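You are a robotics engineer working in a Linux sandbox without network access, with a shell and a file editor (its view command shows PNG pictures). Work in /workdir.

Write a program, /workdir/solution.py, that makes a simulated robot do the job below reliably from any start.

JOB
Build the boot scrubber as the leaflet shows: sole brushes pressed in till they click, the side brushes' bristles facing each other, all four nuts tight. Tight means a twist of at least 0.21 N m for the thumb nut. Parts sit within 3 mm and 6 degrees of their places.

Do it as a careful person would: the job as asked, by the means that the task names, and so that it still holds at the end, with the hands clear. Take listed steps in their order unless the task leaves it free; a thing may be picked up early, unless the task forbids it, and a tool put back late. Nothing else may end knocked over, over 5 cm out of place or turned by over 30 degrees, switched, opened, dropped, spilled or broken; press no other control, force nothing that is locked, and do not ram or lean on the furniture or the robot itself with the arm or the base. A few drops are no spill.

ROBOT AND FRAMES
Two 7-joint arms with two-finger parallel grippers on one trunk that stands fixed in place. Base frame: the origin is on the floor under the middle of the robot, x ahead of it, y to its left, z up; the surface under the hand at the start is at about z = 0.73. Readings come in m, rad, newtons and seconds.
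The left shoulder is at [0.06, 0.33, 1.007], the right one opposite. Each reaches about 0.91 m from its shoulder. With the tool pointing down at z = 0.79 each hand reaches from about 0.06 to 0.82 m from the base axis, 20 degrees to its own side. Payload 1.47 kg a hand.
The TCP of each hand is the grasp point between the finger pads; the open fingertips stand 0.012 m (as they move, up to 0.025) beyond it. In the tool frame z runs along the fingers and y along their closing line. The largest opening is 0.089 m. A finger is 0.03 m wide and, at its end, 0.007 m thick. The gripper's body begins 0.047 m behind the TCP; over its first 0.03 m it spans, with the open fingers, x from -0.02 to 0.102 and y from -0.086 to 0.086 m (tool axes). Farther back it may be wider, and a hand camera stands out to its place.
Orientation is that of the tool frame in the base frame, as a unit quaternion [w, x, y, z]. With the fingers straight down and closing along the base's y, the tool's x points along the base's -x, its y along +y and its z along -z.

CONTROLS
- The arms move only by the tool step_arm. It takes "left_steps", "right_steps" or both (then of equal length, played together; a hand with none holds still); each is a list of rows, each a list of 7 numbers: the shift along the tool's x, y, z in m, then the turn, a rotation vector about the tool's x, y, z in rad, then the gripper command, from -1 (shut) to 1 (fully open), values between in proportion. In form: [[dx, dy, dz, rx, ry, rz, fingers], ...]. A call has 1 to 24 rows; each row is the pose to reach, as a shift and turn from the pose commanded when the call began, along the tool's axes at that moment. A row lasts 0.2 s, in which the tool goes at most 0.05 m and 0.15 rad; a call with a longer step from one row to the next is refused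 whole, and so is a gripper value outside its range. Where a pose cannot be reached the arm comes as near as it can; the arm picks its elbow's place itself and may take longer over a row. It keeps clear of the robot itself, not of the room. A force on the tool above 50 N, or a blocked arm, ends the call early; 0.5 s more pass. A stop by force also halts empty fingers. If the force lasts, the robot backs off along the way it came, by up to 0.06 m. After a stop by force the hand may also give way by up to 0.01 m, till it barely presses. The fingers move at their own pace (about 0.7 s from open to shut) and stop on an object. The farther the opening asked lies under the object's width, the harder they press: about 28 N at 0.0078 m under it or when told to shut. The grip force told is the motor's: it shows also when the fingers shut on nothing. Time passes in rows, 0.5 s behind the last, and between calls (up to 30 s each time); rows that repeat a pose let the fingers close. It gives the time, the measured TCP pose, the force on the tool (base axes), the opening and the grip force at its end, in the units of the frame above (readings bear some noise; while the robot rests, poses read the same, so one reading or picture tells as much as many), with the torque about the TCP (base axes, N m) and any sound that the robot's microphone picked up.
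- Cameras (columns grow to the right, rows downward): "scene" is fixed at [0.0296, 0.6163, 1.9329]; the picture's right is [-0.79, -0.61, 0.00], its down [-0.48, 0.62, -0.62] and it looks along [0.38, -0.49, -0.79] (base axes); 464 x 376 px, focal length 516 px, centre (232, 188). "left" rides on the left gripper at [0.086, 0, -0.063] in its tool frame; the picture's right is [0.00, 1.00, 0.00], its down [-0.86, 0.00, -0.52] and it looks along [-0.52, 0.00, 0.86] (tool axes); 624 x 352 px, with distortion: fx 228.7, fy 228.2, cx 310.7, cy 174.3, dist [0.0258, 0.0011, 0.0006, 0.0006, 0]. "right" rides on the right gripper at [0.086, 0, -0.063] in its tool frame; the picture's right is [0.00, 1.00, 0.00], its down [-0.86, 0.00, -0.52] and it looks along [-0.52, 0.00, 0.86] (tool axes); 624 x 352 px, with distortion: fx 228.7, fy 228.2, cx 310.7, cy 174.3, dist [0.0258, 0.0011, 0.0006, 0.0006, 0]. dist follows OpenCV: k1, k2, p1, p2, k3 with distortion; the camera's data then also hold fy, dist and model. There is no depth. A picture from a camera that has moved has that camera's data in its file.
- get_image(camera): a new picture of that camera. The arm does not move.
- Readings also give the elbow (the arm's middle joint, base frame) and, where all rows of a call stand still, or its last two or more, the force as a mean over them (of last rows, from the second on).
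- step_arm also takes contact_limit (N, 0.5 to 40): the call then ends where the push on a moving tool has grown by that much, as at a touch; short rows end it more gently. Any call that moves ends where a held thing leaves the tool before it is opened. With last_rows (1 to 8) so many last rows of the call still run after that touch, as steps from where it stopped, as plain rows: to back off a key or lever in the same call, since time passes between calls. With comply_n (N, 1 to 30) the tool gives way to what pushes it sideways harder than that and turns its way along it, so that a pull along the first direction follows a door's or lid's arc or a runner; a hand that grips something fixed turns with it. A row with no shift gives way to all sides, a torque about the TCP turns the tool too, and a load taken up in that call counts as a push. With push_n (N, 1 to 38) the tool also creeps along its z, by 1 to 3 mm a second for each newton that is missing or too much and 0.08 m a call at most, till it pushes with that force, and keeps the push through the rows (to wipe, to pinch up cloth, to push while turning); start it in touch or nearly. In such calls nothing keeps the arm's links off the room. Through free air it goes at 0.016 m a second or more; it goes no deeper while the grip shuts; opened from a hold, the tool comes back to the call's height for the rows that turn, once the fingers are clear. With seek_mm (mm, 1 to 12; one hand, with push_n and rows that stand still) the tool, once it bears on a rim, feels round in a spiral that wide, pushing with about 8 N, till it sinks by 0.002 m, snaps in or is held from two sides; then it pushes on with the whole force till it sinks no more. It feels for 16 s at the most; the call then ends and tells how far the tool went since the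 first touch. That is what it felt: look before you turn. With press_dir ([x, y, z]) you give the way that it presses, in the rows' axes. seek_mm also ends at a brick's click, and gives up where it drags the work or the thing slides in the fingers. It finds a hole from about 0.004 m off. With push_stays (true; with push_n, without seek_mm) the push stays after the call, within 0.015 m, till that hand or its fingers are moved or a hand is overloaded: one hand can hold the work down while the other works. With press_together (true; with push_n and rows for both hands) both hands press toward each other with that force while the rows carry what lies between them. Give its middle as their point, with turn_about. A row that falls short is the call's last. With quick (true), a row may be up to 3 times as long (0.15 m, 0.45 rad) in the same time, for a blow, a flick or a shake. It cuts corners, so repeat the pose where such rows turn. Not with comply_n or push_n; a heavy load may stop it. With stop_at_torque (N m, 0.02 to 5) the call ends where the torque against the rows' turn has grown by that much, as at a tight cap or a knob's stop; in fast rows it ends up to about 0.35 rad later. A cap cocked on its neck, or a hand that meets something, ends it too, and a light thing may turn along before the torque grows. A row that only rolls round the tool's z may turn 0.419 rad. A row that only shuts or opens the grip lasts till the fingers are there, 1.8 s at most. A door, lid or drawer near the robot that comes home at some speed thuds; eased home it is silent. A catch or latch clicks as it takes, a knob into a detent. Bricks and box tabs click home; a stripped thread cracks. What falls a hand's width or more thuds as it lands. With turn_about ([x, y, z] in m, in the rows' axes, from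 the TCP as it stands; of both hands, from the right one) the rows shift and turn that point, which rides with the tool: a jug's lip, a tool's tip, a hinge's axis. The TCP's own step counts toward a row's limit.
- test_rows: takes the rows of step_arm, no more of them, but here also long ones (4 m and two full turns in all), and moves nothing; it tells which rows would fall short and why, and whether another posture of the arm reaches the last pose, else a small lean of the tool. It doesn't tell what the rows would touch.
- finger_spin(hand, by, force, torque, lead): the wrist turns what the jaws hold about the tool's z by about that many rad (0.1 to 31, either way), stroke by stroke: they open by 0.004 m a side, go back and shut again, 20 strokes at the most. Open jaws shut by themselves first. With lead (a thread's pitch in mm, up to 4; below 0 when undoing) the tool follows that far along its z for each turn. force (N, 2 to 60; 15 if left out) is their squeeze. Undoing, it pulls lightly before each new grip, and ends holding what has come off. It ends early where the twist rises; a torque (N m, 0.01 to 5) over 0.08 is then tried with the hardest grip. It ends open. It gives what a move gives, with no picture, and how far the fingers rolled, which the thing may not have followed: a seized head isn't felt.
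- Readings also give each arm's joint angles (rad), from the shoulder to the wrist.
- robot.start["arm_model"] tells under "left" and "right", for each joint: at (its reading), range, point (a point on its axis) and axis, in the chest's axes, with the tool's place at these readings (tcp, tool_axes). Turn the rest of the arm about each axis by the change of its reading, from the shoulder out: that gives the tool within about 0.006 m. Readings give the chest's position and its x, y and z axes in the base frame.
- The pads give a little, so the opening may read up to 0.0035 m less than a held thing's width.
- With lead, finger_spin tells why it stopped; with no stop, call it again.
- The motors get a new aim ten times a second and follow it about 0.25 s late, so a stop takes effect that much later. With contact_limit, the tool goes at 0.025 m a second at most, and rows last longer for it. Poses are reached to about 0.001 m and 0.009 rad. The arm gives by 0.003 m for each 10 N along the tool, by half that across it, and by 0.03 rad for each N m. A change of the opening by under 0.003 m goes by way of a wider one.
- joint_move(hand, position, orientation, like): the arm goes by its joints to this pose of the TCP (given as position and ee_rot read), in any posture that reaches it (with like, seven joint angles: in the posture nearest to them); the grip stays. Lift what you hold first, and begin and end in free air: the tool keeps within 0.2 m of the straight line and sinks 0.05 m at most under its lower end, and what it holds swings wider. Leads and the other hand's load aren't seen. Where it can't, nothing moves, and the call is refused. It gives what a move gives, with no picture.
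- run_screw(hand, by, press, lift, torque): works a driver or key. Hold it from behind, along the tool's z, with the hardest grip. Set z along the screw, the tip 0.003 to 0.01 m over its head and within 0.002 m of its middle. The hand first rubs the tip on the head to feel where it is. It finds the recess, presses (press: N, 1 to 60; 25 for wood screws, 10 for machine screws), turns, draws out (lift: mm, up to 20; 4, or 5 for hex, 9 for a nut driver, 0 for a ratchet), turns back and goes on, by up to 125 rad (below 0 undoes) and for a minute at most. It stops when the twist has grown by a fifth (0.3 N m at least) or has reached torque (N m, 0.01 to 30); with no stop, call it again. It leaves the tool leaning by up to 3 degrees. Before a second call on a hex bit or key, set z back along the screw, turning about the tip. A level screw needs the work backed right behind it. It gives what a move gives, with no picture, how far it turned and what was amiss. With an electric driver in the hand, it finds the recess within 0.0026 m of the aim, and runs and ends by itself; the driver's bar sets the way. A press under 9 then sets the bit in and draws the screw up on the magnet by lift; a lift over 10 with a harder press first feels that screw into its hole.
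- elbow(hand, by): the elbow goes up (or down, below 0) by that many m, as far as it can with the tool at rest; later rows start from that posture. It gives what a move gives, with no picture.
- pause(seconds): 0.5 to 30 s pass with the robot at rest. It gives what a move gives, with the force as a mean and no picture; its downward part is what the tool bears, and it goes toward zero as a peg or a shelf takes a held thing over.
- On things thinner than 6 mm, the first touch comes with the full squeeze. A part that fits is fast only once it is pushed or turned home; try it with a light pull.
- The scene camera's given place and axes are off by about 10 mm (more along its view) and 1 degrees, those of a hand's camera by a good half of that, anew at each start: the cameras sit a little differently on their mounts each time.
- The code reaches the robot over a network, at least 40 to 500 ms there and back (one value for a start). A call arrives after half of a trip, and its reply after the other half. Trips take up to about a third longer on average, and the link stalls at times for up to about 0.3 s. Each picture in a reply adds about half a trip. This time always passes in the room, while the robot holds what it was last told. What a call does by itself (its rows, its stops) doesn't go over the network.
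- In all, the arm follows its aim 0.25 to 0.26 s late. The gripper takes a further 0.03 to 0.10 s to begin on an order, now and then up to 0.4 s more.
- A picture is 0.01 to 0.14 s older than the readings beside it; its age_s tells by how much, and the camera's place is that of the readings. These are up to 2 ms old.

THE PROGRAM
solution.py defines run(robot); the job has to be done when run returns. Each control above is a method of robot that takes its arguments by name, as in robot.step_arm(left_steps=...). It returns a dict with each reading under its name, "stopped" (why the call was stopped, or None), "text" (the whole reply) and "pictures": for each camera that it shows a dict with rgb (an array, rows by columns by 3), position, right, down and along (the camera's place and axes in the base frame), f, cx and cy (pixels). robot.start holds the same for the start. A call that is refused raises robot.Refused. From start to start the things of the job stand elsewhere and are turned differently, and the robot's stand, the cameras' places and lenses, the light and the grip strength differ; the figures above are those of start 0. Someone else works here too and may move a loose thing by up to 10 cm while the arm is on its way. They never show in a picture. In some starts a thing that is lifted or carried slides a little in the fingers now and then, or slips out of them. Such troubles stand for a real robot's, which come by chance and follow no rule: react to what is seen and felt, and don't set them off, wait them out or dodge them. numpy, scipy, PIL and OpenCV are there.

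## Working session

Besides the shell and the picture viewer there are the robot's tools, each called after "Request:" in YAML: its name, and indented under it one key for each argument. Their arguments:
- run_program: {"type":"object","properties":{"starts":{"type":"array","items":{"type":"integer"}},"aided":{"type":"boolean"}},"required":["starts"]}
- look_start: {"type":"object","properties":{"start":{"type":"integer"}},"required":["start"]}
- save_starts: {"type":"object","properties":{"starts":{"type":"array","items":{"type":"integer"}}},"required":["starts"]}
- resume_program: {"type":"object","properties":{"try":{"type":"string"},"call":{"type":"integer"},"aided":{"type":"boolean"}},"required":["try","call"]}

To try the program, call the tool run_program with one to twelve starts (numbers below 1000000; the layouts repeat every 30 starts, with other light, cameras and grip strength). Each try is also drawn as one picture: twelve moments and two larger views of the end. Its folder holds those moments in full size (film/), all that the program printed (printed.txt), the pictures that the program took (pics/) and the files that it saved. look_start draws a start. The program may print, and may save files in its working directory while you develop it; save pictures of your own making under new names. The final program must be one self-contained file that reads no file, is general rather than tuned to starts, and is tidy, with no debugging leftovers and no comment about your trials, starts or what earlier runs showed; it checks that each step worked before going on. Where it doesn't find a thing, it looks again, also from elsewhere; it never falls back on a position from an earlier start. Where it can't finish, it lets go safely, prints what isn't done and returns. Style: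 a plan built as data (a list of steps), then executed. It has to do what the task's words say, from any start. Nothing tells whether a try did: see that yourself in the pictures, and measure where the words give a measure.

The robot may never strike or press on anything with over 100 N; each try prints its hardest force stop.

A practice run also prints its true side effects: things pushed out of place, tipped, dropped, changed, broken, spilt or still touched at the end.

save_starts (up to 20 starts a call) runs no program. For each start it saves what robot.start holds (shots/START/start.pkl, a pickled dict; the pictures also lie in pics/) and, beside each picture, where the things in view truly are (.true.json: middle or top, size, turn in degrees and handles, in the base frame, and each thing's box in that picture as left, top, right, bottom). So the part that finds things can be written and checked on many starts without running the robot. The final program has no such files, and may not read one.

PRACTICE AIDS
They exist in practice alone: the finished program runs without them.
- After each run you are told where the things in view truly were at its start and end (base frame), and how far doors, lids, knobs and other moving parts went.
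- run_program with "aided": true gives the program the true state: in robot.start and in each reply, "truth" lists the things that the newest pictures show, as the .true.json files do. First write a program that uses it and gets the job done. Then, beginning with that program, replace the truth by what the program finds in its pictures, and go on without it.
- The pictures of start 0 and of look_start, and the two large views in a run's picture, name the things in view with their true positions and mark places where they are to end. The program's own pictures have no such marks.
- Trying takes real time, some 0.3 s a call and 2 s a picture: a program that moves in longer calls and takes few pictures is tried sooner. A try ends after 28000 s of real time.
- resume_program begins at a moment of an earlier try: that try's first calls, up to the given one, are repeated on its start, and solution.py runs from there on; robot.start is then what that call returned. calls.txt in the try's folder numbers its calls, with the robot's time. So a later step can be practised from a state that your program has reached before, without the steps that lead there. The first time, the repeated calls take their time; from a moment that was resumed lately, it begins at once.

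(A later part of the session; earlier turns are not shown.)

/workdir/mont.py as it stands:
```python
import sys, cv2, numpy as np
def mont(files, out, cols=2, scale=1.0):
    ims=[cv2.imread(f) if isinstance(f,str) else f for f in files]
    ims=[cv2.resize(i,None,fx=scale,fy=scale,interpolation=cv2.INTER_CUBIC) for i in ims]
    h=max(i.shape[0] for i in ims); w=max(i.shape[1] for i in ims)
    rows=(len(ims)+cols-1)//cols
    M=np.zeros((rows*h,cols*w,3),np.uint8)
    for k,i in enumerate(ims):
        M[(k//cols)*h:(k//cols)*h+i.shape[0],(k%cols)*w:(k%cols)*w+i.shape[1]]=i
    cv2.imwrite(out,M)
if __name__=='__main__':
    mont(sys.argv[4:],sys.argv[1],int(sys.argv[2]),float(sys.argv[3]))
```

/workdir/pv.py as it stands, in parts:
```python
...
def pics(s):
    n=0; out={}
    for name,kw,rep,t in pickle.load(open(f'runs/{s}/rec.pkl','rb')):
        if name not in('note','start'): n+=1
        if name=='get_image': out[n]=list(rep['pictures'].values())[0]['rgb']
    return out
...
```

```bash
cd /workdir; cat build.py src/dev_rec.py src/dev_topple.py src/dev_onespin.py src/dev_nospin.py; cat fake.py; cat rep.py off.py truth.py pv.py dump.py ed.py; ls runs
```

```text
import sys
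core=['s1_geometry','s2_vision','s3_arm','s4_parts','s5_plan','s6_work']
import os
def text(names): return ''.join(open(f'/workdir/src/{n}.py').read() for n in names if os.path.exists(f'/workdir/src/{n}.py'))
open('/workdir/core.py','w').write(text(core))
if __name__=='__main__' and len(sys.argv)>1:
    open('/workdir/solution.py','w').write(text(core+[a for a in sys.argv[1:] if a!='final']))


# ---- development only: records all calls
import pickle, time, traceback
np.set_printoptions(suppress=True, linewidth=200, precision=4)
CAP = 3200
class Rec:
    def __init__(s, robot):
        s.r = robot; s.start = robot.start; s.Refused = robot.Refused; s.log = []; s.t0 = time.time(); s.clock = 0; s.n = 0
        s.add('start', {}, robot.start)
    def add(s, name, kw, rep):
        rep = dict(rep); pics = {}; rep['aim'] = s.__dict__.get('aim')
        for k, p in (rep.get('pictures') or {}).items():
            p = dict(p); p['rgb'] = cv2.imencode('.png', np.asarray(p['rgb']))[1]; pics[k] = p
        rep['pictures'] = pics; s.log.append((name, kw, rep, time.time() - s.t0)); s.clock = rep.get('clock', s.clock)
    def note(s, *a): s.log.append(('note', a, {}, time.time() - s.t0))
    def save(s):
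        good = []
        for e in s.log:
            try: pickle.dumps(e); good.append(e)
            except Exception: print('unpicklable', e[0], str(e[1])[:40])
        pickle.dump(good, open('rec.pkl', 'wb'))
    def __getattr__(s, name):
        def f(**kw):
            s.n += 1
            if s.clock > CAP: raise RuntimeError('cap')
            try: rep = getattr(s.r, name)(**kw)
            except s.Refused as e:
                s.log.append((name, kw, {'refused': str(e), 'pictures': {}}, time.time() - s.t0)); raise
            s.add(name, kw, rep); return rep
        return f
def plain(x):
    if isinstance(x, Part): return ('part', x.kind.name, x.pose, x.score)
    if isinstance(x, Step): return ('step', PLAN.index(x))
    if isinstance(x, Arm): return x.name
    if isinstance(x, Move): return ('move', x.arm.name, plain(x.part), x.hold, x.grasp.tool, x.opening, x.goal, x.is_final, x.cost, plain(x.onward))
    if isinstance(x, View): return 'view'
    if isinstance(x, Kind): return x.name
    if isinstance(x, (list, tuple)): return [plain(y) for y in x]
    return x if x is None or isinstance(x, (np.ndarray, np.generic, int, float, str)) else type(x).__name__
def state(j):
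    return dict(station=j.station, leaflet=j.leaflet.frames, done=[PLAN.index(x) for x in j.done], loose=plain(j.loose), clock=j.robot.clock, n=j.robot.n,
                arms=[dict(mount=a.mount, bias=a.bias, gain=a.gain, held=plain(a.held), pose=a.pose, aim=a.aim, gap=a.gap, click=a.heard_click) for a in j.arms])
def traced(cls, name):
    f = getattr(cls, name)
    def g(self, *a, **k):
        self.robot.note('>' + name, plain(a), state(self))
        try: r = f(self, *a, **k)
        except Setback as e:
            self.robot.note('!' + name, str(e), state(self)); raise
        self.robot.note('<' + name, plain(r), state(self)); return r
    setattr(cls, name, g)
for _n in 'find_station find_loose follow_station survey circle_base tour'.split(): traced(Bench, _n)
for _n in 'take hand_over bring regard set_aside seek_in nudge_in insert on_seat tighten take_stock carry_out'.split(): traced(Job, _n)
_rows = Arm.rows
def rows(self, targets, **o):
    self.robot.aim = targets[-1]; return _rows(self, targets, **o)
Arm.rows = rows
_run = run
def run(robot):
    rec = Rec(robot)
    try: _run(rec)
    except Exception: print(traceback.format_exc()[-300:] if rec.clock <= CAP else 'CAP')
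    finally: rec.save(); print('clock', rec.clock, 'wall', round(time.time() - rec.t0))
def dump_part(j, kind, tilt, pitch=None, avoid=()):
    P = j.planner(); keep = GRASPS[kind]
    if pitch is not None: GRASPS[kind] = [g for g in keep if g.pitch == pitch]
    try:
        spots = [s for s in P.free_spots(kind) if carry(inverse(j.station), s.middle)[0] > -0.14]
        spots.sort(key=lambda s: -min(0.06, clearance(P.obstacles() + bundle(avoid), carry(s.pose, kind.skin))))
        m = next((m for s in spots for p in j.loose if p.kind is kind for m in [P.move(p, s, 0.0, False, p)] if m), None)
    finally: GRASPS[kind] = keep
    if not m: print('no move', kind.name); return
    j.take(m); arm = m.arm
    goal = m.goal @ pose(kind.middle) @ spin(tilt) @ pose(-kind.middle)
    j.ferry(arm, arm.tool_for(goal, 0.0)); arm.grip(m.grasp.width + 0.03); arm.held = None
    j.rise(arm)
    avoid.append(m.place.solids.grown(0.03))
def close_ups(j, truth):
    for t in truth:
        c = np.array(t['centre']); arm = j.arms[int(c[1] < j.station[1, 3])]
        for yaw in (0.3, 2.0):
            with contextlib.suppress(Setback):
                f = pose(c + 0.1 * Z, downward(yaw * arm.side)); j.travel(arm, j.raised(arm, f, HOVER)); arm.line(shifted(arm.aim, (f[2, 3] - arm.aim[2, 3]) * Z), settle=2); j.look(arm); j.rise(arm)
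def all_truth(j, k):
    T = {}
    for name, kw, rep, t in j.robot.log[k:]:
        for x in rep.get('truth') or []: T[x['name'], tuple(np.round(x['centre'], 2))] = x
    return list(T.values())
def _run(robot):
    j = Job(robot); j.begin(); avoid = []
    for kind, tilt, pitch in ((BAR, 0.45 * X, 0), (BAR, -0.45 * X, 0), (SLEEVE, 0.8 * Y, 0), (SLEEVE, -0.6 * Y, 0), (NUT, -1.8 * Y, 0.8), (SOLE, 0.95 * X, 0), (SIDE, 0.9 * X, 0)):
        try: dump_part(j, kind, tilt, pitch, avoid)
        except Setback as e:
            print(kind.name, e)
            for a in j.arms: a.held = None; a.grip(OPEN); j.rise(a)
    k = len(robot.log); j.survey(); j.survey()
    T = [t for t in all_truth(j, k) if t['tilt'] > 30 and 'leaf' not in t['name']]
    print([(t['name'], t['centre'], t['yaw'], t['tilt'], t['size']) for t in T])
    close_ups(j, T)
    robot.note('>mark', [], state(j))
    bars = [t for t in T if t['name'] == 'mud bar']
    for t, step in zip(bars, PLAN[3:5]):
        yaw = np.radians(t['yaw'] + (90 if t['size'][1] > t['size'][0] else 0))
        j.loose.append(Part(BAR, pose(t['centre'], turn(yaw * Z) @ turn(np.pi / 2 * X)) @ pose(-BAR.middle)))
    refit = Part.refit
    Part.refit = lambda p, *a: Part(p.kind, p.pose, 1.0) if p.tilt > 1 else refit(p, *a)
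    for step in PLAN[3:5]:
        try: print(j.advance(step)); j.done.append(step)
        except Setback as e: print('bar', e)
    j.leave()

_tighten = Job.tighten
def tighten(self, step, arm=None):
    if step is PLAN[11] or arm is None: return _tighten(self, step, arm)
    if self.on_seat(step, [self.look(arm)]) is None: raise Setback('the thumb nut is not on its stud')
    self.rise(arm)
Job.tighten = tighten
def _nospin(self, step, arm=None):
    if arm:
        self.on_seat(step, [self.look(arm)]); self.rise(arm)
Job.tighten = _nospin
"""kinematic stand-in for the robot: checks plans and routes offline"""
from off import *
import core
from truth import truth,base,start
from t_plan import parts_of
import sys
def loose_solve(chain,target,angles):
    angles=angles.copy()
    for _ in range(60):
        frame,points,axes=chain.forward(angles)
        error=np.r_[target[:3,3]-frame[:3,3],.3*turn_of(target[:3,:3]@frame[:3,:3].T)]
        if length(error)<2e-4: return angles,((angles>chain.limits[:,0])&(angles<chain.limits[:,1])).all()
        J=np.r_[np.cross(axes,frame[:3,3]-points).T,.3*axes.T]
        st=J.T@np.linalg.solve(J@J.T+1e-4*np.eye(6),error); angles+=st*min(1,.3/np.abs(st).max())
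    return angles,False
class Fake:
    class Refused(Exception): pass
    def __init__(s,n):
        s.start=start(n); s.rep=dict(s.start,text='',stopped=None); s.notes=[]; s.track=[]; s.swings=0
    def put(s,name,T,angles):
        x,y,z,w=Rotation.from_matrix(T[:3,:3]).as_quat()
        s.rep.update({name+'_position':T[:3,3].copy(),name+'_ee_rot':[w,x,y,z],name+'_joint angles':angles})
    def joint_move(s,hand,position,orientation,like):
        w,x,y,z=orientation; s.swings+=1; s.put(hand,pose(position,Rotation.from_quat([x,y,z,w]).as_matrix()),np.array(like)); return s.rep
    def step_arm(s,left_steps=None,right_steps=None,**k):
        name='left' if left_steps else 'right'; rows=left_steps or right_steps; arm=s.job.arms[name=='right']; a=arm.angles
        for r in rows:
            T=arm.aim@pose(r[:3],turn(r[3:6])); a,ok=loose_solve(arm.chain,T,a)
            s.track.append(T)
            if not ok: s.notes.append('short:'+s.doing); break
        s.put(name,T,a); gap=(rows[-1][6]+1)/2*OPEN
        s.rep[name+'_finger_gap']=max(gap,arm.move.grasp.width) if arm.move and gap<.001 else gap
        return s.rep
Part.refit=lambda p,*a:Part(p.kind,p.pose,1.0)
class FJ(Job):
    def look(s,arm): return None
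    def regard(s,arm,*a): return None
    def follow_station(s,v): pass
    def take(s,m):
        s.robot.width=m.grasp.width; s.robot.doing=m.part.kind.name; s.out.append('%s%s%.1f%s'%(m.part.kind.name[:2],m.arm.name[0].upper(),m.cost,'' if m.is_final else '>')); return Job.take(s,m)
    def seek_in(s,arm,goal): arm.line(arm.tool_for(goal,0)); return True
    nudge_in=seek_in
    def hand_over(s,g,m): s.robot.width=m.grasp.width; s.out.append('HAND'); return Job.hand_over(s,g,m)
    def ferry(s,arm,goal):
        k=s.robot.swings; s.robot.track=[]; Job.ferry(s,arm,goal); s.tracks.append([carry(T,arm.held.middle) for T in s.robot.track])
        if s.robot.swings>k: s.out.append('HIGH')
    def on_seat(s,*a): return 0
    def tighten(s,step,arm=None): s.rise(arm)
def layout(n,seed):
    rng=np.random.default_rng(seed); S=pose(base(n)); loose=parts_of(n)
    if seed: loose=[Part(p.kind,twisted(p.pose,np.r_[rng.normal(0,.0007,2),0,0,0,rng.normal(0,.01)],p.middle)) for p in loose]
    from t_plan import LF
    K={13:(.769,.035,-84),14:(.756,-.006,-97),15:(.819,.015,-89),16:(.861,-.022,-90),19:(.821,-.105,-103),21:(.745,.044,-85),23:(.78,-.005,-90),25:(.92,.044,-92),28:(.82,-.072,-100)}
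    if n in LF: return S,loose,LEAFLET.at(S@leaflet_frame(*LF[n]))
    if n in K:
        yaw=np.radians(K[n][2]+90); return S,loose,LEAFLET.at(leaflet_frame(*(K[n][:2]-.092*np.array([np.cos(yaw),np.sin(yaw)])),yaw))
    while True:
        L=LEAFLET.at(S@leaflet_frame(rng.uniform(.186,.218),rng.uniform(-.07,.07),rng.uniform(-.15,.18)))
        if min(clearance(L,carry(p.pose,p.kind.skin)) for p in loose)>.02: return S,loose,L
def trial(n,seed,cls=FJ):
    r=Fake(n); j=cls(r); r.job=j; j.out=[]; j.tracks=[]; r.width=0; r.doing='tour'; t=time.time()
    j.station,j.loose,j.leaflet=layout(n,seed)
    for a in j.arms:
        j.circle_base(a); j.tour(a)
    try:
        for step in PLAN:
            for _ in range(4):
                if j.advance(step): j.done.append(step); break
            else: j.out.append('LOOP'); break
        j.leave()
    except Setback as e: j.out.append('FAIL(%s)'%e)
    j.summary='%d/%d %s %s sw%d %.0fs'%(n,seed,' '.join(j.out).replace('> ','>'),set(r.notes) or '',r.swings,time.time()-t)
    return j
if __name__=='__main__':
    for a in sys.argv[1:]:
        n,seed=map(int,(a+'/0').split('/')[:2]); print(trial(n,seed).summary,flush=True)
"""replay helpers for executor logs"""
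from off import *
KIND={k.name:k for k in KINDS}
def unpart(p): return None if p is None else Part(KIND[p[1]],p[2],p[3])
def events(folder):
    """yields (n, name, args, state, views so far)"""
    log=pickle.load(open(f'{folder}/rec.pkl','rb'))
    class R: start=log[0][2]
    arms=[Arm(R,n) for n in ('left','right')]; views=[]; n=0; out=[]
    for name,kw,rep,t in log:
        if name=='note':
            st=kw[2]
            for a,s in zip(arms,st['arms']): a.mount,a.bias,a.gain=s['mount'],np.r_[s['bias'],0,0,0][:6],s['gain']
            out.append((n,kw[0],kw[1],st,len(views))); continue
        if name!='start': n+=1
        if 'left_position' in rep:
            for a in arms: a.read(rep)
        for a in arms:
            if a.name in rep['pictures']:
                p=dict(rep['pictures'][a.name]); p['rgb']=cv2.imdecode(p['rgb'],1)
                v=View(a,p,arms[0].solids()+arms[1].solids()); v.raw=v.raw.astype('u1'); v.truth=rep.get('truth'); v.n=n; v.gap=a.gap; v.read=a.pose; views.append(v)
    return out,views,arms
View.rgb=property(lambda v:v.raw*v.arm.gain)
_col=View.colours
def colours(self,pixels):
    return cv2.remap(self.raw.astype('f4') if self.raw.dtype==np.uint8 else self.raw,pixels.astype(np.float32),None,cv2.INTER_LINEAR,borderMode=cv2.BORDER_REPLICATE)*self.arm.gain
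View.colours=colours
def true_of(v,kind,near):
    c=[t for t in v.truth or [] if t['name']==NAME[kind.name]]
    return min(c,key=lambda t:length(near-t['centre'])) if c else None
def regards(folder):
    ev,views,arms=events(folder); first=None
    for n,name,args,st,k in ev:
        if name=='<take': first=[unpart(a['held']) for a in st['arms'] if a['held']][0]
        if name=='<regard': yield views[k-1],first,[unpart(a['held']) for a in st['arms'] if a['held']][0],st
import build
from core import *
import pickle,glob,time
from mont import mont
np.set_printoptions(suppress=True,linewidth=200,precision=4)
def load(folder):
    log=pickle.load(open(f'{folder}/rec.pkl','rb'))
    for name,kw,rep,t in log:
        for p in rep.get('pictures',{}).values(): p['rgb']=cv2.imdecode(p['rgb'],1)
    return log
def views_of(folder):
    log=load(folder)
    class R: start=log[0][2]
    arms=[Arm(R,n) for n in ('left','right')]; out=[]; tag='start'
    for i,(name,kw,rep,t) in enumerate(log):
        if name=='note': tag=kw[0]; continue
        if 'left_position' in rep:
            for a in arms: a.read(rep)
        for a in arms:
            if a.name in rep['pictures']:
                v=View(a,rep['pictures'][a.name],arms[0].solids()+arms[1].solids()); v.tag=tag; v.truth=rep.get('truth'); v.i=i; v.gap=a.gap; out.append(v)
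    for a in arms:
        a.gain=white_balance([v for v in out if v.arm is a and v.tag in('cal','start')])
    View.rgb=property(lambda v:v.raw*v.arm.gain)
    return arms,out,log
def draw(v,items,scale=2,reach=.002):
    im=cv2.resize(np.clip(v.rgb,0,255).astype('u1')[...,::-1],None,fx=scale,fy=scale,interpolation=cv2.INTER_CUBIC)
    for edges,T,own,others in items:
        P,g,o,w=v.match(edges,T,reach,own,others)
        if not len(P): continue
        for u,oo in zip(v.project(P)[0],o):
            cv2.circle(im,tuple(np.round(((u+.5)*scale-.5)*16).astype(int)),12,(0,0,255) if np.isnan(oo) else (0,255,0) if abs(oo)<1 else (0,255,255),-1,cv2.LINE_AA,4)
    return im
def wire(im,v,solids,scale=2,col=(255,0,255)):
    for F,h in zip(solids.frames,solids.halves):
        C=np.array(list(itertools.product((-1,1),repeat=3)))
        for a,b in itertools.combinations(C,2):
            if np.abs(a-b).sum()==2:
                u,ok=v.project(carry(F,np.linspace(a,b,8)*h))
                for k in range(7):
                    if ok[k] and ok[k+1]: cv2.line(im,tuple(((u[k]+.5)*scale-.5).round().astype(int)),tuple(((u[k+1]+.5)*scale-.5).round().astype(int)),col,1,cv2.LINE_AA)
    return im
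def calibrated(folder):
    arms,vs,log=views_of(folder); S,M=pickle.load(open(f'{folder}/cal.pkl','rb'))
    for a,(m,b) in zip(arms,M): a.mount,a.bias=m,np.r_[b,0,0,0][:6]
    return S,arms,vs,log
def bgr(rgb): return np.clip(rgb,0,255).astype('u1')[...,::-1].copy()
def crop(v,P,items,half=.03,size=380):
    u,ok=v.project(P[None]); u=u[0]; r=half*v.focal[0]/carry(inverse(v.camera),P)[2]; k=size/2/r
    M=np.array([[k,0,size/2-k*u[0]],[0,k,size/2-k*u[1]]]); im=cv2.warpAffine(bgr(v.rgb),M,(size,size),flags=cv2.INTER_CUBIC)
    for edges,T,own,others in items:
        Q,g,o,w=v.match(edges,T,.002,own,others)
        if len(Q):
            for q,oo in zip(v.project(Q)[0]@M[:,:2].T+M[:,2],o):
                cv2.circle(im,tuple(np.round(q*16).astype(int)),24,(255,0,255) if np.isnan(oo) else (0,255,0) if abs(oo)<1 else (0,255,255),-1,cv2.LINE_AA,4)
    return im
NAME={'sole brush':'sole brush','mud bar':'mud bar','sleeve':'spacer sleeve','side brush':'side brush','thumb nut':'thumb nut'}
import json, pickle, numpy as np
def truth(s):
    out=[]
    for c in ('scene','right','left'):
        for t in json.load(open(f'shots/{s}/pics/000_{c}.true.json'))['things']:
            if not any(o['name']==t['name'] and o['centre']==t['centre'] for o in out): out.append(t)
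    return sorted(out,key=lambda t:t['name'])
def start(s): return pickle.load(open(f'shots/{s}/start.pkl','rb'))
if __name__=='__main__':
  for s in range(30):
    d=start(s)
    print('==',s,d['left_position'],d['right_position'],d['chest position'],len(truth(s)))
    last=None
    for t in truth(s):
        if t['name']!=last: print('\n  ' if last else '  ',t['name'][:6],end=' ',sep=''); last=t['name']
        c=t['centre']
        print(f"({c[0]*1000:.0f},{c[1]*1000:.0f},{c[2]*1000:.0f}",end='')
        if t['name'] not in('thumb nut','spacer sleeve'): print(f" y{t['yaw']:.0f}",end='')
        print(f" T{t['tilt']})" if t['tilt'] else ')',end='')
    print()
def base(s):
    T=truth(s); b=[t for t in T if t['name'].startswith('boot')]
    if b: return np.array([*b[0]['centre'][:2],0])
    c=min([t['centre'] for t in T if t['name']=='mud bar']); return np.array([c[0]+.105,c[1]+.3,0])
import sys,glob,cv2,pickle,functools
from mont import mont
@functools.cache
def pics(s):
    n=0; out={}
    for name,kw,rep,t in pickle.load(open(f'runs/{s}/rec.pkl','rb')):
        if name not in('note','start'): n+=1
        if name=='get_image': out[n]=list(rep['pictures'].values())[0]['rgb']
    return out
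if __name__=='__main__':
    ims=[]
    for a in sys.argv[3:]:
        s,ns=a.split(':'); F=pics(s.replace('_','_start'))
        for n in ns.split(','):
            k=min(k for k in F if k>=int(n)); im=cv2.imdecode(F[k],1)[...,::-1].copy(); cv2.putText(im,f'{s}:{k}',(5,20),0,.6,(0,255,255),2); ims.append(im)
    mont(ims,'v/a.png',int(sys.argv[1]),float(sys.argv[2]))
import pickle,sys,numpy as np
np.set_printoptions(suppress=True,linewidth=200,precision=1)
log=pickle.load(open(f'runs/{sys.argv[1]}/rec.pkl','rb')); a,b=int(sys.argv[2]),int(sys.argv[3]); n=0; arm='left'
for name,kw,rep,t in log:
    if name=='note':
        if a<=n<=b and kw[0][1:] not in('follow_station',):
            st=kw[2]; h=[x['held'] for x in st['arms'] if x['held']]
            print('   ',kw[0],kw[1] if kw[0][0]=='!' or kw[0] in('<on_seat','<lower') else '',('held %s %.2f'%(h[0][2][:3,3]*1e3,h[0][3])) if h and kw[0]=='<regard' else '')
        continue
    if name!='start': n+=1
    if not a<=n<=b: continue
    arm=kw.get('hand') or kw.get('camera') or ('left' if 'left_steps' in kw else 'right')
    if 'refused' in rep: print(n,name,'REFUSED',rep['refused']); continue
    if name=='get_image':
        print(n,'pic',arm); continue
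    ex=[l for l in rep['text'].split('\n') if not l.startswith(('clock','left_','right_','chest')) and 'joints allow' not in l]
    print(n,name[:5],arm[0],rep['clock'],np.array(rep[arm+'_position'])*1e3,'F',np.array(rep[arm+'_contact_force']),'g%.1f'%(rep[arm+'_finger_gap']*1e3),{k:v for k,v in kw.items() if k in('contact_limit','push_n','seek_mm','by')} or '',' | '.join(ex).replace('the force on the tool changed by as much as was asked','TOUCH').replace("; the commanded pose now lies on the row's line, as far along as the tool got",'')[:150])
def sub(p,pairs):
    s=open(p).read()
    for a,b in pairs:
        assert s.count(a)==1,(p,a,s.count(a))
        s=s.replace(a,b)
    open(p,'w').write(s)
003_start20
004_start0
005_start0
005_start17
005_start8
006_start0
007_start19
007_start24
007_start28
007_start4
008_start0
008_start1
008_start10
008_start11
008_start2
008_start3
008_start4
008_start5
008_start6
008_start7
008_start8
008_start9
009_start12
009_start13
010_start12
010_start13
010_start14
010_start15
010_start16
010_start17
010_start18
010_start19
010_start20
010_start21
010_start22
010_start23
011_start11
011_start13
011_start14
011_start15
011_start16
011_start18
011_start19
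011_start21
011_start23
011_start25
011_start28
011_start6
012_start0
012_start14
```

```bash
cd /workdir; export OMP_NUM_THREADS=1 OPENBLAS_NUM_THREADS=1; python build.py; (python fake.py $(seq 0 29) > v/fake_all.txt 2>&1 &) ; python pv.py 2 1.3 012_0:167,171,176,180,184,188,192,196
```

```text
(no output)
```

View /workdir/v/a.png

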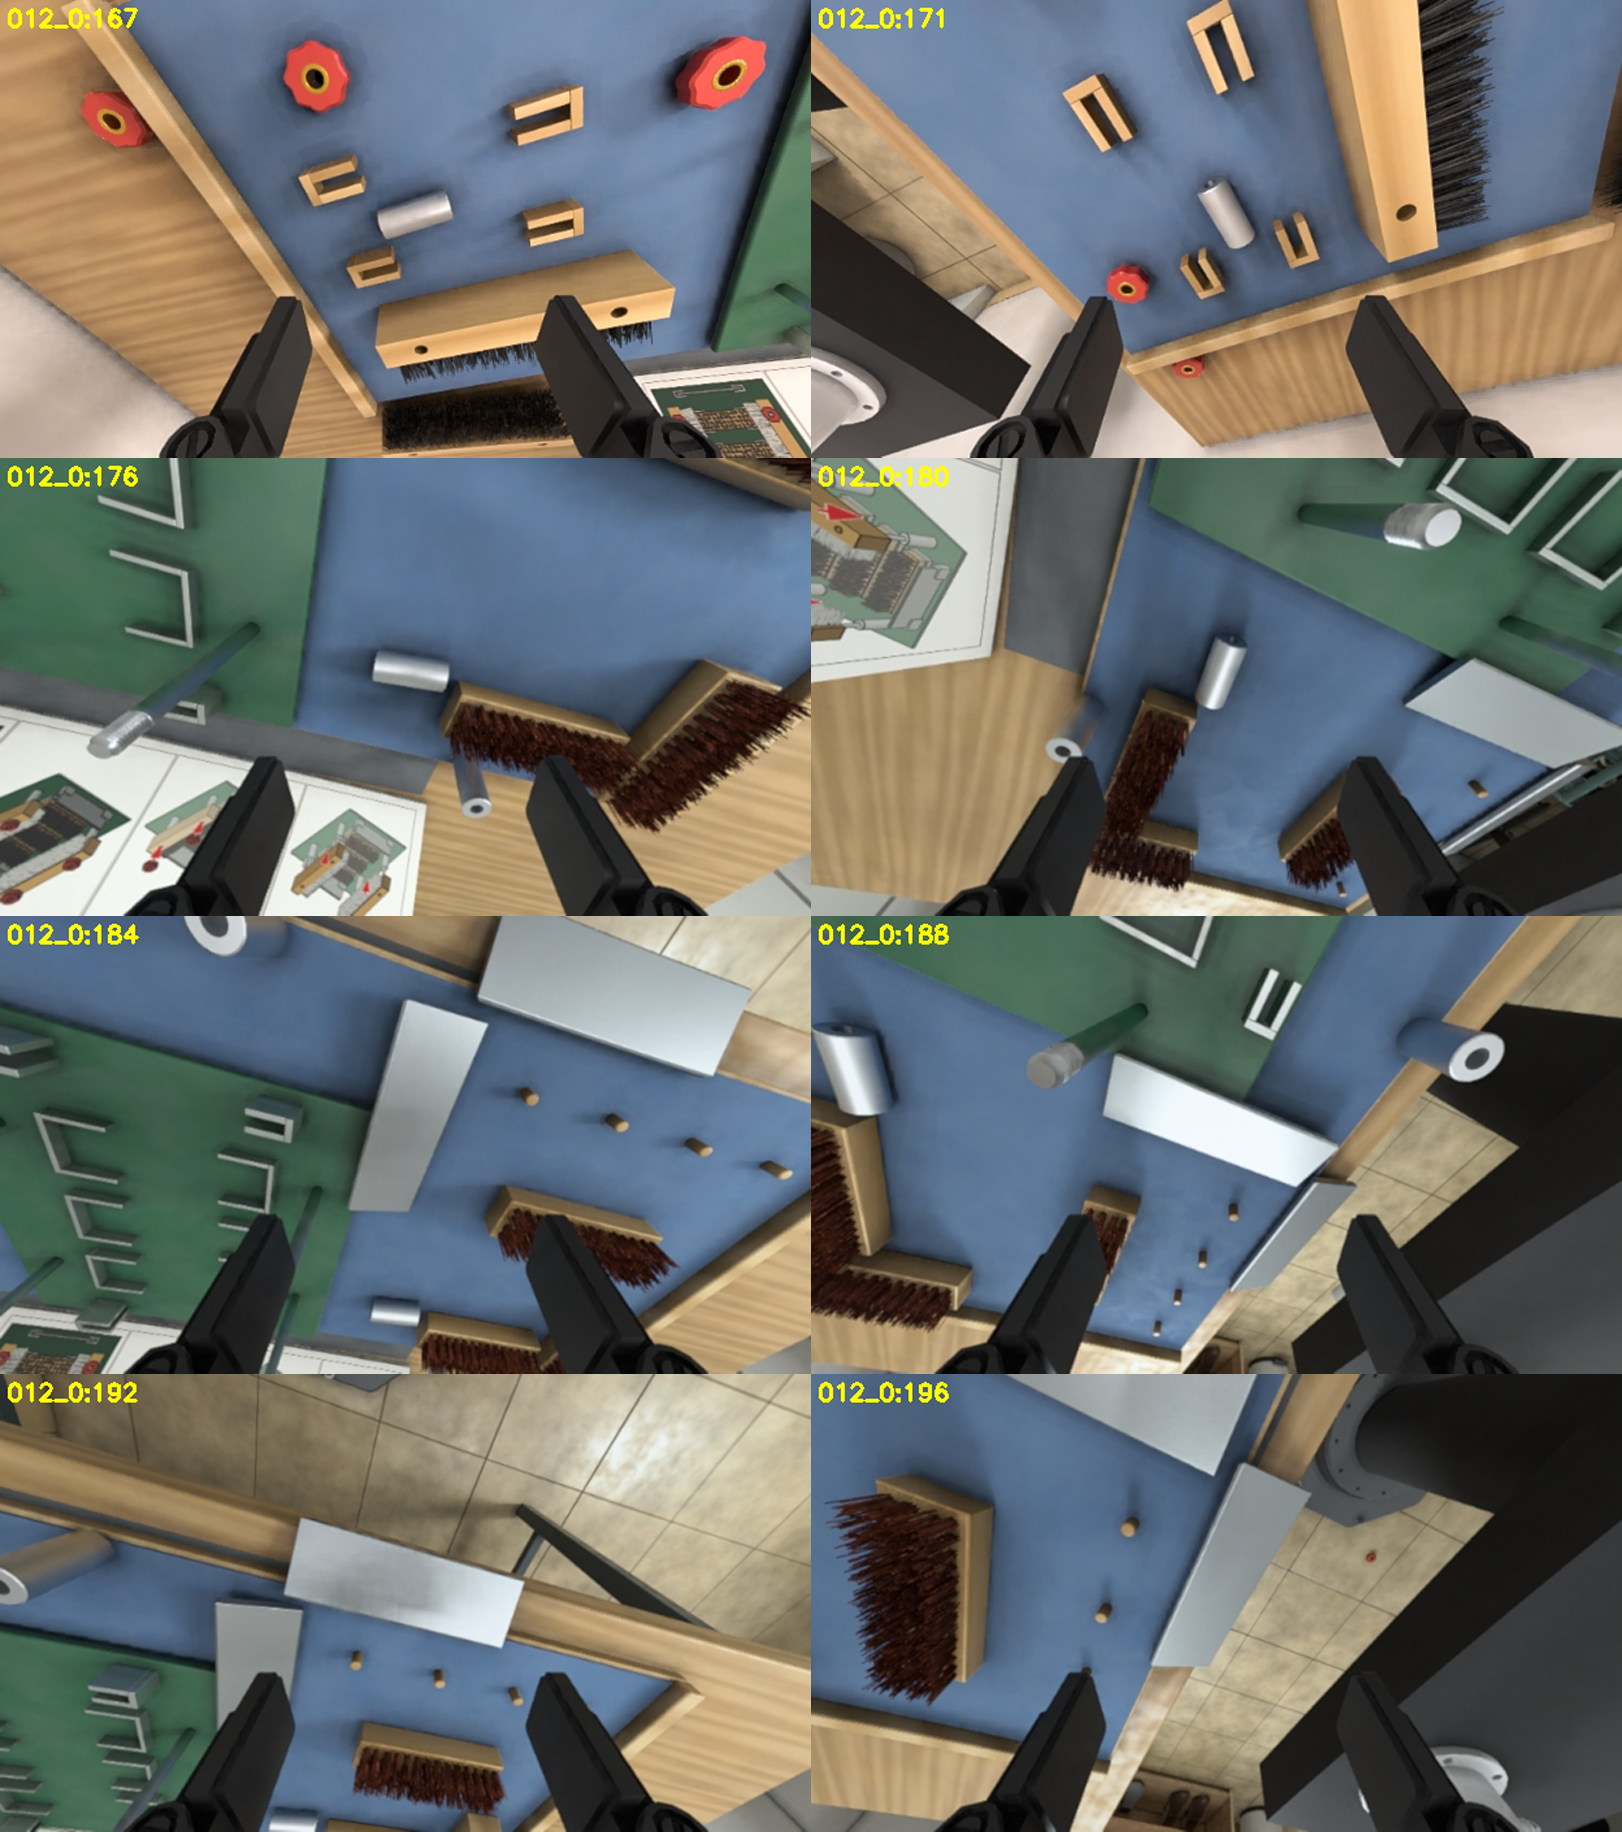

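```bash
cd /workdir; python pv.py 2 1.3 012_14:163,172,176,180,184,210
```

```text
(no output)
```

View /workdir/v/a.png

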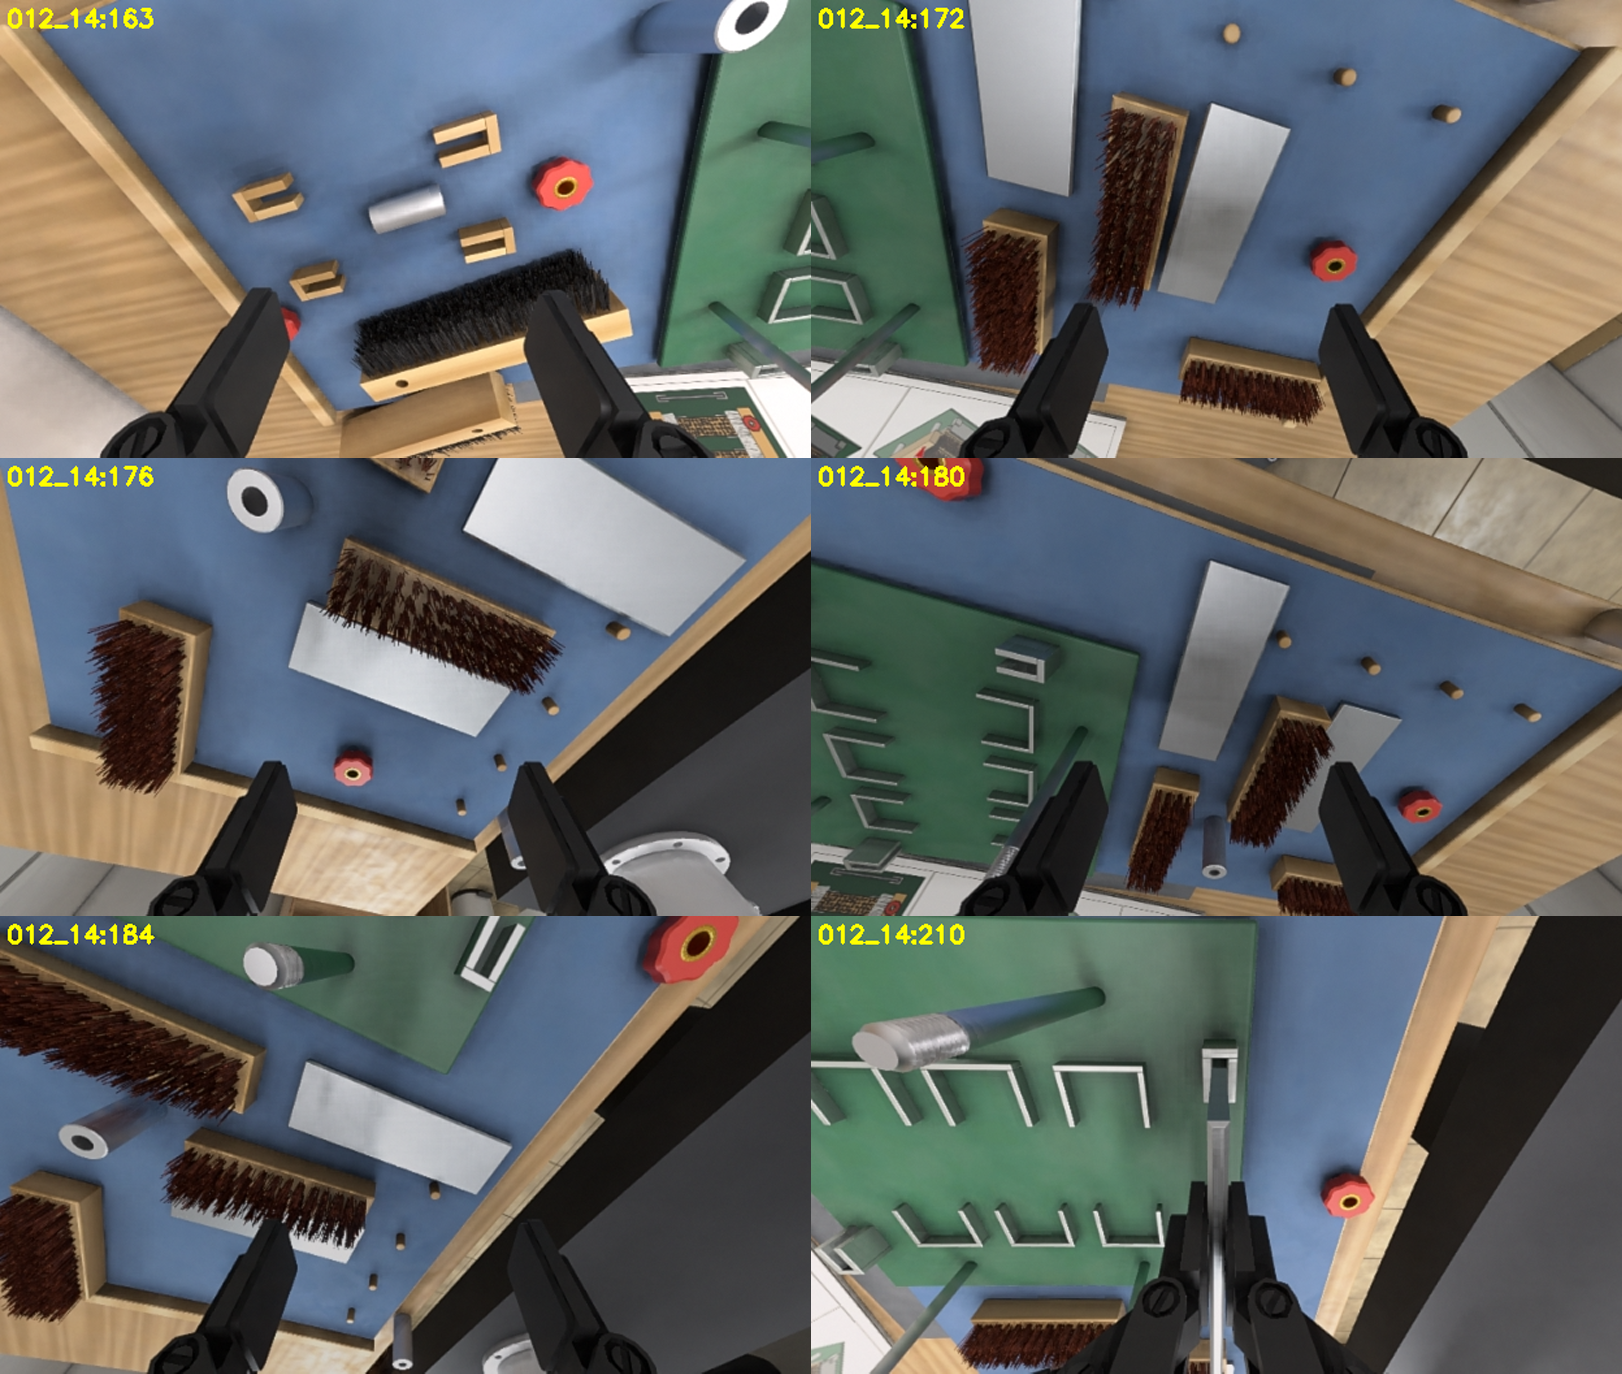

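```bash
cd /workdir; cat > t_z.py <<'E'
import cv2,sys
from pv import pics
from mont import mont
ims=[]
for s,n,x,y in [('012_start14',172,330,100),('012_start14',172,180,130),('012_start14',176,540,80),('012_start14',176,250,145),('012_start14',184,240,135),('012_start14',184,370,190),('012_start14',210,312,170),('012_start0',184,390,45),('012_start0',184,555,90),('012_start0',184,340,80),('012_start0',192,235,130),('012_start0',196,350,90)]:
    im=cv2.imdecode(pics(s)[n],1)[...,::-1]; im=cv2.copyMakeBorder(im,50,50,50,50,0); c=im[y+50-36:y+50+36,x+50-45:x+50+45]
    ims.append(cv2.resize(c,None,fx=4.4,fy=4.4,interpolation=cv2.INTER_CUBIC))
mont(ims,'v/a.png',4,1)
E
python t_z.py; cat v/fake_all.txt
```

```text
(no output)
```

View /workdir/v/a.png

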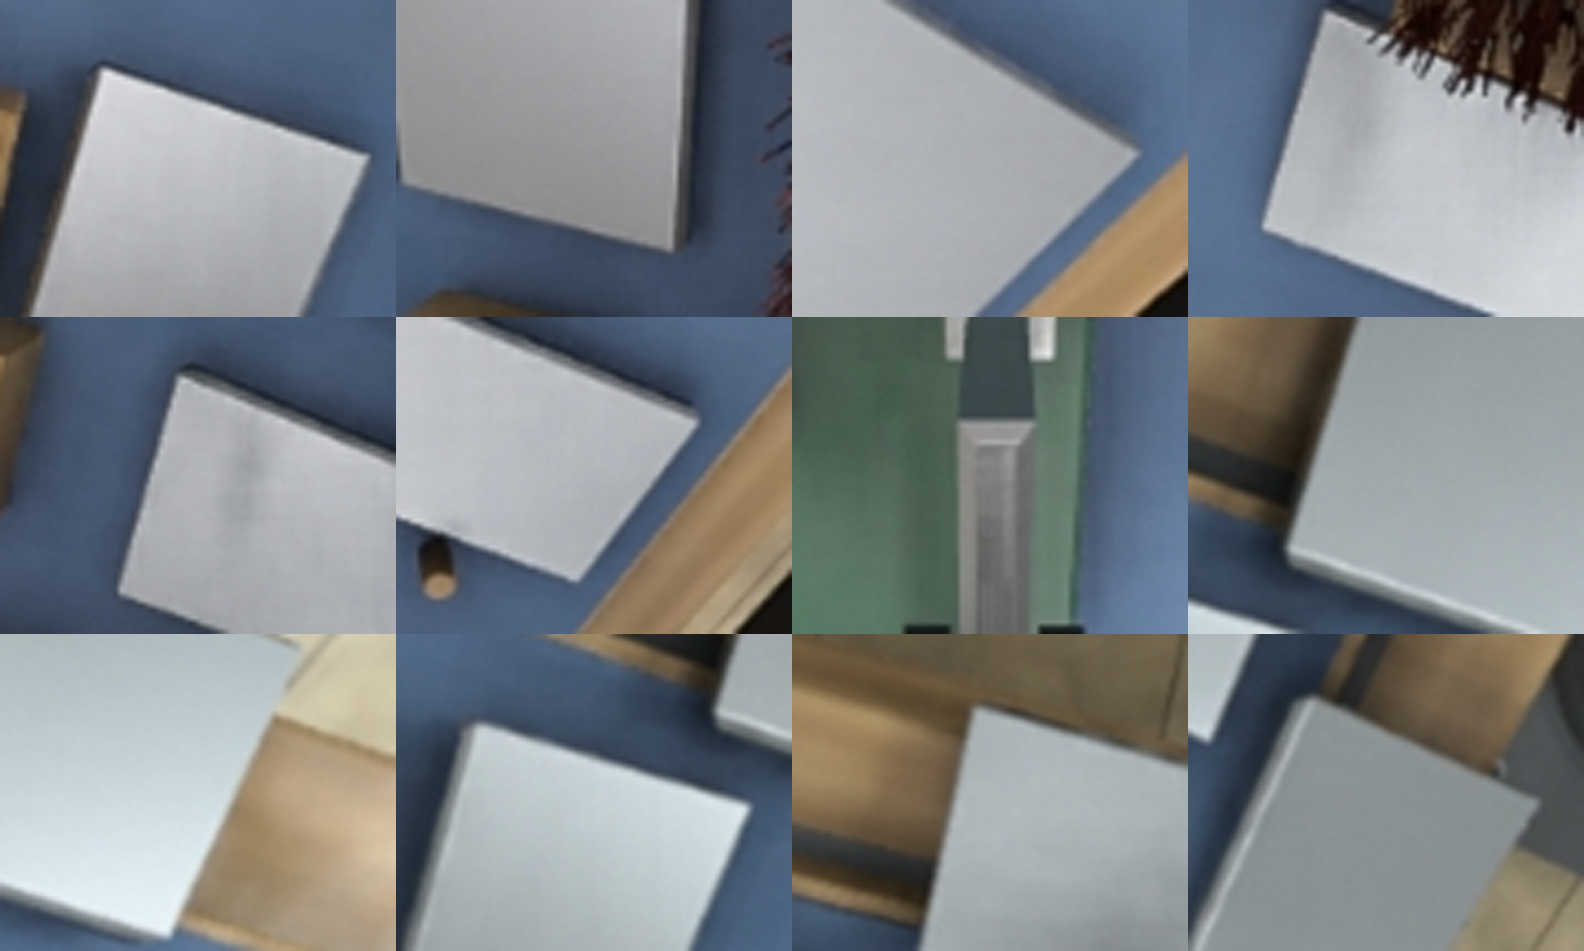

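```bash
cd /workdir; cat t8.py t7.py t_side.py; cat v/fake_all.txt
```

```text
from t7 import *
n=3; r=Fake(n); j=FJ(r); j.station,j.loose,j.leaflet=layout(n,0); j.done=PLAN[:14]; p=topple(NUT,j.station,.02,-.24,.3,np.pi); j.loose=[p]; P=j.planner()
spots=P.free_spots(NUT,attitude_of(p)); print(len(spots))
F=FLOORS.at(j.station)
for g in GRASPS[NUT]:
    if abs(g.pitch)>1.8:
        t=[bool(P.taking(a,g,p,p)) for a in j.arms]; l=sum(bool(P.leaving(a,g,s,0.,p)) for a in j.arms for s in spots[:6])
        c=lambda part:max((clearance(F,carry(f@g.tool,finger_skin(.029))),clearance(F,carry(f@g.tool,HAND_SKIN))) for f in alike(NUT,part.pose))
        print(g.pitch,round(g.cost,2),t,l,np.round(c(p),4),np.round(c(spots[0]),4))
from fake import *
# toppled parts at various places
def topple(kind,S,x,y,yaw,roll):
    R=turn(yaw*Z)@(turn(roll*Y) if kind.is_round else turn(roll*X)); f=S@pose([x,y,0],R)@pose(-kind.middle)
    P=carry(f,kind.skin); return Part(kind,shifted(f,(floor_height(S,P)-P[:,2]).max()*Z))
def case(n,index,x,y,yaw,roll):
    r=Fake(n); j=FJ(r); r.job=j; r.width=0; r.doing=''; j.out=[]; j.tracks=[]; j.station,j.loose,j.leaflet=layout(n,0); j.done=PLAN[:index]; step=PLAN[index]
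    p=topple(step.kind,j.station,x,y,yaw,roll); t=time.time()
    j.loose=[q for q in j.loose if KINDS.index(q.kind)>KINDS.index(step.kind) and clearance(q.solids,carry(p.pose,p.kind.skin))>.005]+[p]
    try:
        for _ in range(4):
            if j.advance(step): break
        else: j.out.append('LOOP')
    except Setback as e: j.out.append('FAIL(%s)'%e)
    print(n,step.kind.name,index,(x,y,round(yaw,1),round(roll,1)),' '.join(j.out),set(r.notes) or '','%.0fs'%(time.time()-t),flush=True)
if __name__=='__main__':
    rng=np.random.default_rng(int(sys.argv[1]))
    for index in map(int,sys.argv[2:]):
        kind=PLAN[index].kind
        y=round(rng.uniform(.2,.36),2)*(-1 if kind in(BAR,SIDE,NUT) else 1)
        case(int(rng.integers(30)),index,round(rng.uniform(-.14,.06),2),y,rng.uniform(-3,3),np.pi if kind is NUT else rng.choice([-1,1])*np.pi/2)
from rep import *
from truth import truth,base
import sys
def surveys():
    for s in range(12):
        S,arms,vs,log=calibrated(f'runs/008_start{s}'); yield s,S,[v for v in vs if v.tag in('survey','cal')]
    for f in sorted(glob.glob('runs/011_*')):
        ev,views,arms=events(f); e=[e for e in ev if e[1]=='<find_station'][0]
        yield int(f.split('start')[1]),e[3]['station'],views[2:e[4]]
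if __name__=='__main__':
  for s,S,V in surveys():
    T=[t for t in truth(s) if t['name']=='side brush']; out=[]
    for p in find_parts(SIDE,2,V,S,STUD_SOLIDS.at(S)):
        e=min(length(p.middle-t['centre']-S[:3,3]+base(s)) for t in T)
        W=best_views(V,p.middle,6); q=Part(SIDE,p.pose@spin(np.pi*Z)).refit(W,ON_FLOOR,(.003,.002),STUD_SOLIDS.at(S))
        def share(p):
            P=carry(p.pose,[[x,.027,.02] for x in np.linspace(-.07,.07,15)]); r=[]
            for v in W:
                u,ok=v.project(P); ok&=~(v.blockers+box(span(0.095), span(0.013), (0, 0.04)).at(p.pose)).hide(v.camera[:3,3],P); r+=list(is_black(v.colours(u[None]))[0][ok])
            return np.mean(r)
        out.append('e%.1f %.2f/%.2f black %.2f/%.2f'%(e*1e3,p.score,q.score,share(p),share(q)))
    print(s,out)
0/0 soL0.6 soL0.6 soL0.1 muR0.2 muR0.6 slL0.5 slL0.5 slL1.2 slL0.5 siR0.2 siR0.5 thL0.0 thR0.1 thR0.0 thR0.0  sw43 30s
1/0 soL0.6 soL0.6 soL0.1 muR0.2 muR0.4 slL0.5 slL0.6 slL0.6 slL0.5 siR0.2 siR0.2 thL0.0 thR0.2 thR0.1 thR1.6>thL0.0  sw45 27s
```

```bash
cd /workdir; python dump.py 012_start14 185 226 | cut -c1-170; python pv.py 1 2.2 012_14:186; cat v/fake_all.txt
```

```text
185 step_ l 520.0 [335.3 115.3 891.9] F [-0.4  0.7  0.6] g88.6  
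    >mark  
    >take  
186 joint l 525.6 [374.8 114.6 892.4] F [ 0.  -0.1  0.1] g88.6  
187 step_ l 527.5 [374.1 114.5 835.9] F [0.4 0.4 0.1] g56.3  
188 pic left
189 step_ l 530.5 [374.8 114.8 800.4] F [ 1.  -0.3  0.4] g56.3 {'contact_limit': 6} 
190 step_ l 533.1 [375.4 114.7 767. ] F [ 0.4  0.2 -0.2] g56.3 {'contact_limit': 6} 
191 step_ l 535.0 [374.9 114.8 767. ] F [ 0.1 -0.5  1.3] g48.1  
    <take  
    >hand_over  
    >bring  
192 step_ l 545.4 [428.8 107.5 892.1] F [-0.2  0.1 -3.1] g48.1 {'contact_limit': 8} 
193 step_ l 552.8 [464.5  63.7 827. ] F [-0.2  1.1 -2.5] g48.1 {'contact_limit': 8} 
194 step_ l 559.5 [495.   10.7 829. ] F [-0.7  0.4 -3.5] g48.1 {'contact_limit': 8} 
195 step_ l 565.3 [499.    0.6 941.3] F [ 0.1  0.2 -4.3] g48.1 {'contact_limit': 8} 
196 step_ l 566.6 [499.    0.6 941. ] F [ 0.3  0.2 -2.1] g48.1 {'contact_limit': 3} 
    <bring  
197 step_ r 568.2 [ 300.  -359.9 1220. ] F [-0.1 -0.8  0.4] g29.7  
198 joint r 570.9 [558.4 -83.3 994.1] F [-1.   0.  -0.5] g29.7  
199 step_ r 573.5 [558.4 -59.  968.5] F [-0.1  0.4 -0.3] g29.7 {'contact_limit': 6} 
200 step_ r 576.2 [558.9 -33.9 945.6] F [-0.3 -0.4 -0.2] g29.7 {'contact_limit': 6} 
201 step_ r 577.7 [559.2 -34.2 945.2] F [-0.4  0.3 -0.6] g6.1  
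202 step_ l 579.3 [499.5   0.5 940.8] F [-0.1  0.  -0.4] g54.9  
203 step_ l 581.6 [500.   50.4 991. ] F [ 0.3 -0.2  0. ] g54.9  
204 joint l 584.4 [ 299.6  360.8 1220.2] F [-0.6  0.1  0.9] g54.9  
    <hand_over  
    >insert  
    >bring  
205 step_ r 595.7 [496.  -51.2 820.3] F [-0.5 -0.6  0.2] g6.1 {'contact_limit': 8} 
206 step_ r 601.4 [421.3 -62.9 822.6] F [-0.7  0.5 -1. ] g6.1 {'contact_limit': 8} 
207 step_ r 607.4 [347.9 -74.7 834.7] F [ 0.  -0.2  0. ] g6.1 {'contact_limit': 8} 
208 step_ r 608.5 [345.2 -75.1 835. ] F [-0.1 -0.5 -0.3] g6.1 {'contact_limit': 8} 
209 step_ r 609.8 [345.2 -75.2 835. ] F [-0.8 -0.5 -0.3] g6.1 {'contact_limit': 3} 
    <bring  
    >regard  
210 pic right
    <regard  held [-20.4   0.   51.3] 0.56
211 step_ r 611.7 [345.2 -75.2 835. ] F [0.3 0.4 1. ] g6.1 {'contact_limit': 3} 
212 step_ r 613.4 [345.5 -75.1 830.6] F [ 0.8 -0.8  0.1] g6.1 {'contact_limit': 3} 
    >nudge_in  
213 step_ r 614.5 [343.9 -74.6 830.8] F [ 0.6  0.4 -0.5] g6.1 {'contact_limit': 3} 
214 step_ r 618.5 [344.6 -75.2 812.9] F [-0.6 -0.4 -0.4] g6.1 {'contact_limit': 3} 
215 step_ r 621.8 [345.  -74.6 803.3] F [ 1.   0.4 -0.5] g6.1 {'contact_limit': 3} stopped in row 12 (right hand): TOUCH
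    <nudge_in  
216 step_ r 623.8 [344.  -75.1 802. ] F [-0.9  0.9 -0.5] g12.8  
    <insert  
217 step_ r 626.2 [344.4 -75.  905.1] F [0.  0.6 0.1] g12.8  
218 pic right
    >on_seat  
    <on_seat -6.387065613067122e-05 
    >take  
219 joint r 635.7 [ 299.6 -360.  1219.4] F [-0.4  0.3  0.5] g12.8  
220 joint l 638.2 [394.5 179.7 902.8] F [0.3 0.5 0. ] g54.9  
221 step_ l 640.1 [393.9 180.1 845.8] F [-0.1  0.8  0.4] g59.6  
222 pic left
223 step_ l 643.2 [395.2 180.1 810. ] F [ 0.  -0.1 -0.6] g59.6 {'contact_limit': 6} 
224 step_ l 645.9 [395.1 178.9 775.6] F [-0.6 -0.1 -0.1] g59.6 {'contact_limit': 6} 
225 step_ l 647.4 [395.1 179.  775.8] F [-0.5 -0.3  0. ] g36.1  
    <take  
    >set_aside  
    >bring  
226 step_ l 654.4 [334.7  95.4 787.5] F [-0.3  0.1  0.1] g36.1 {'contact_limit': 8} 
0/0 soL0.6 soL0.6 soL0.1 muR0.2 muR0.6 slL0.5 slL0.5 slL1.2 slL0.5 siR0.2 siR0.5 thL0.0 thR0.1 thR0.0 thR0.0  sw43 30s
1/0 soL0.6 soL0.6 soL0.1 muR0.2 muR0.4 slL0.5 slL0.6 slL0.6 slL0.5 siR0.2 siR0.2 thL0.0 thR0.2 thR0.1 thR1.6>thL0.0  sw45 27s
2/0 soL0.6 soL0.7 soL1.9 muR0.2 muR0.2 slL0.5 slL0.5 slR0.5 slR1.1 siR0.2 siR0.2 thR0.1 thR0.3 thR0.0 thR1.2  sw42 43s
```

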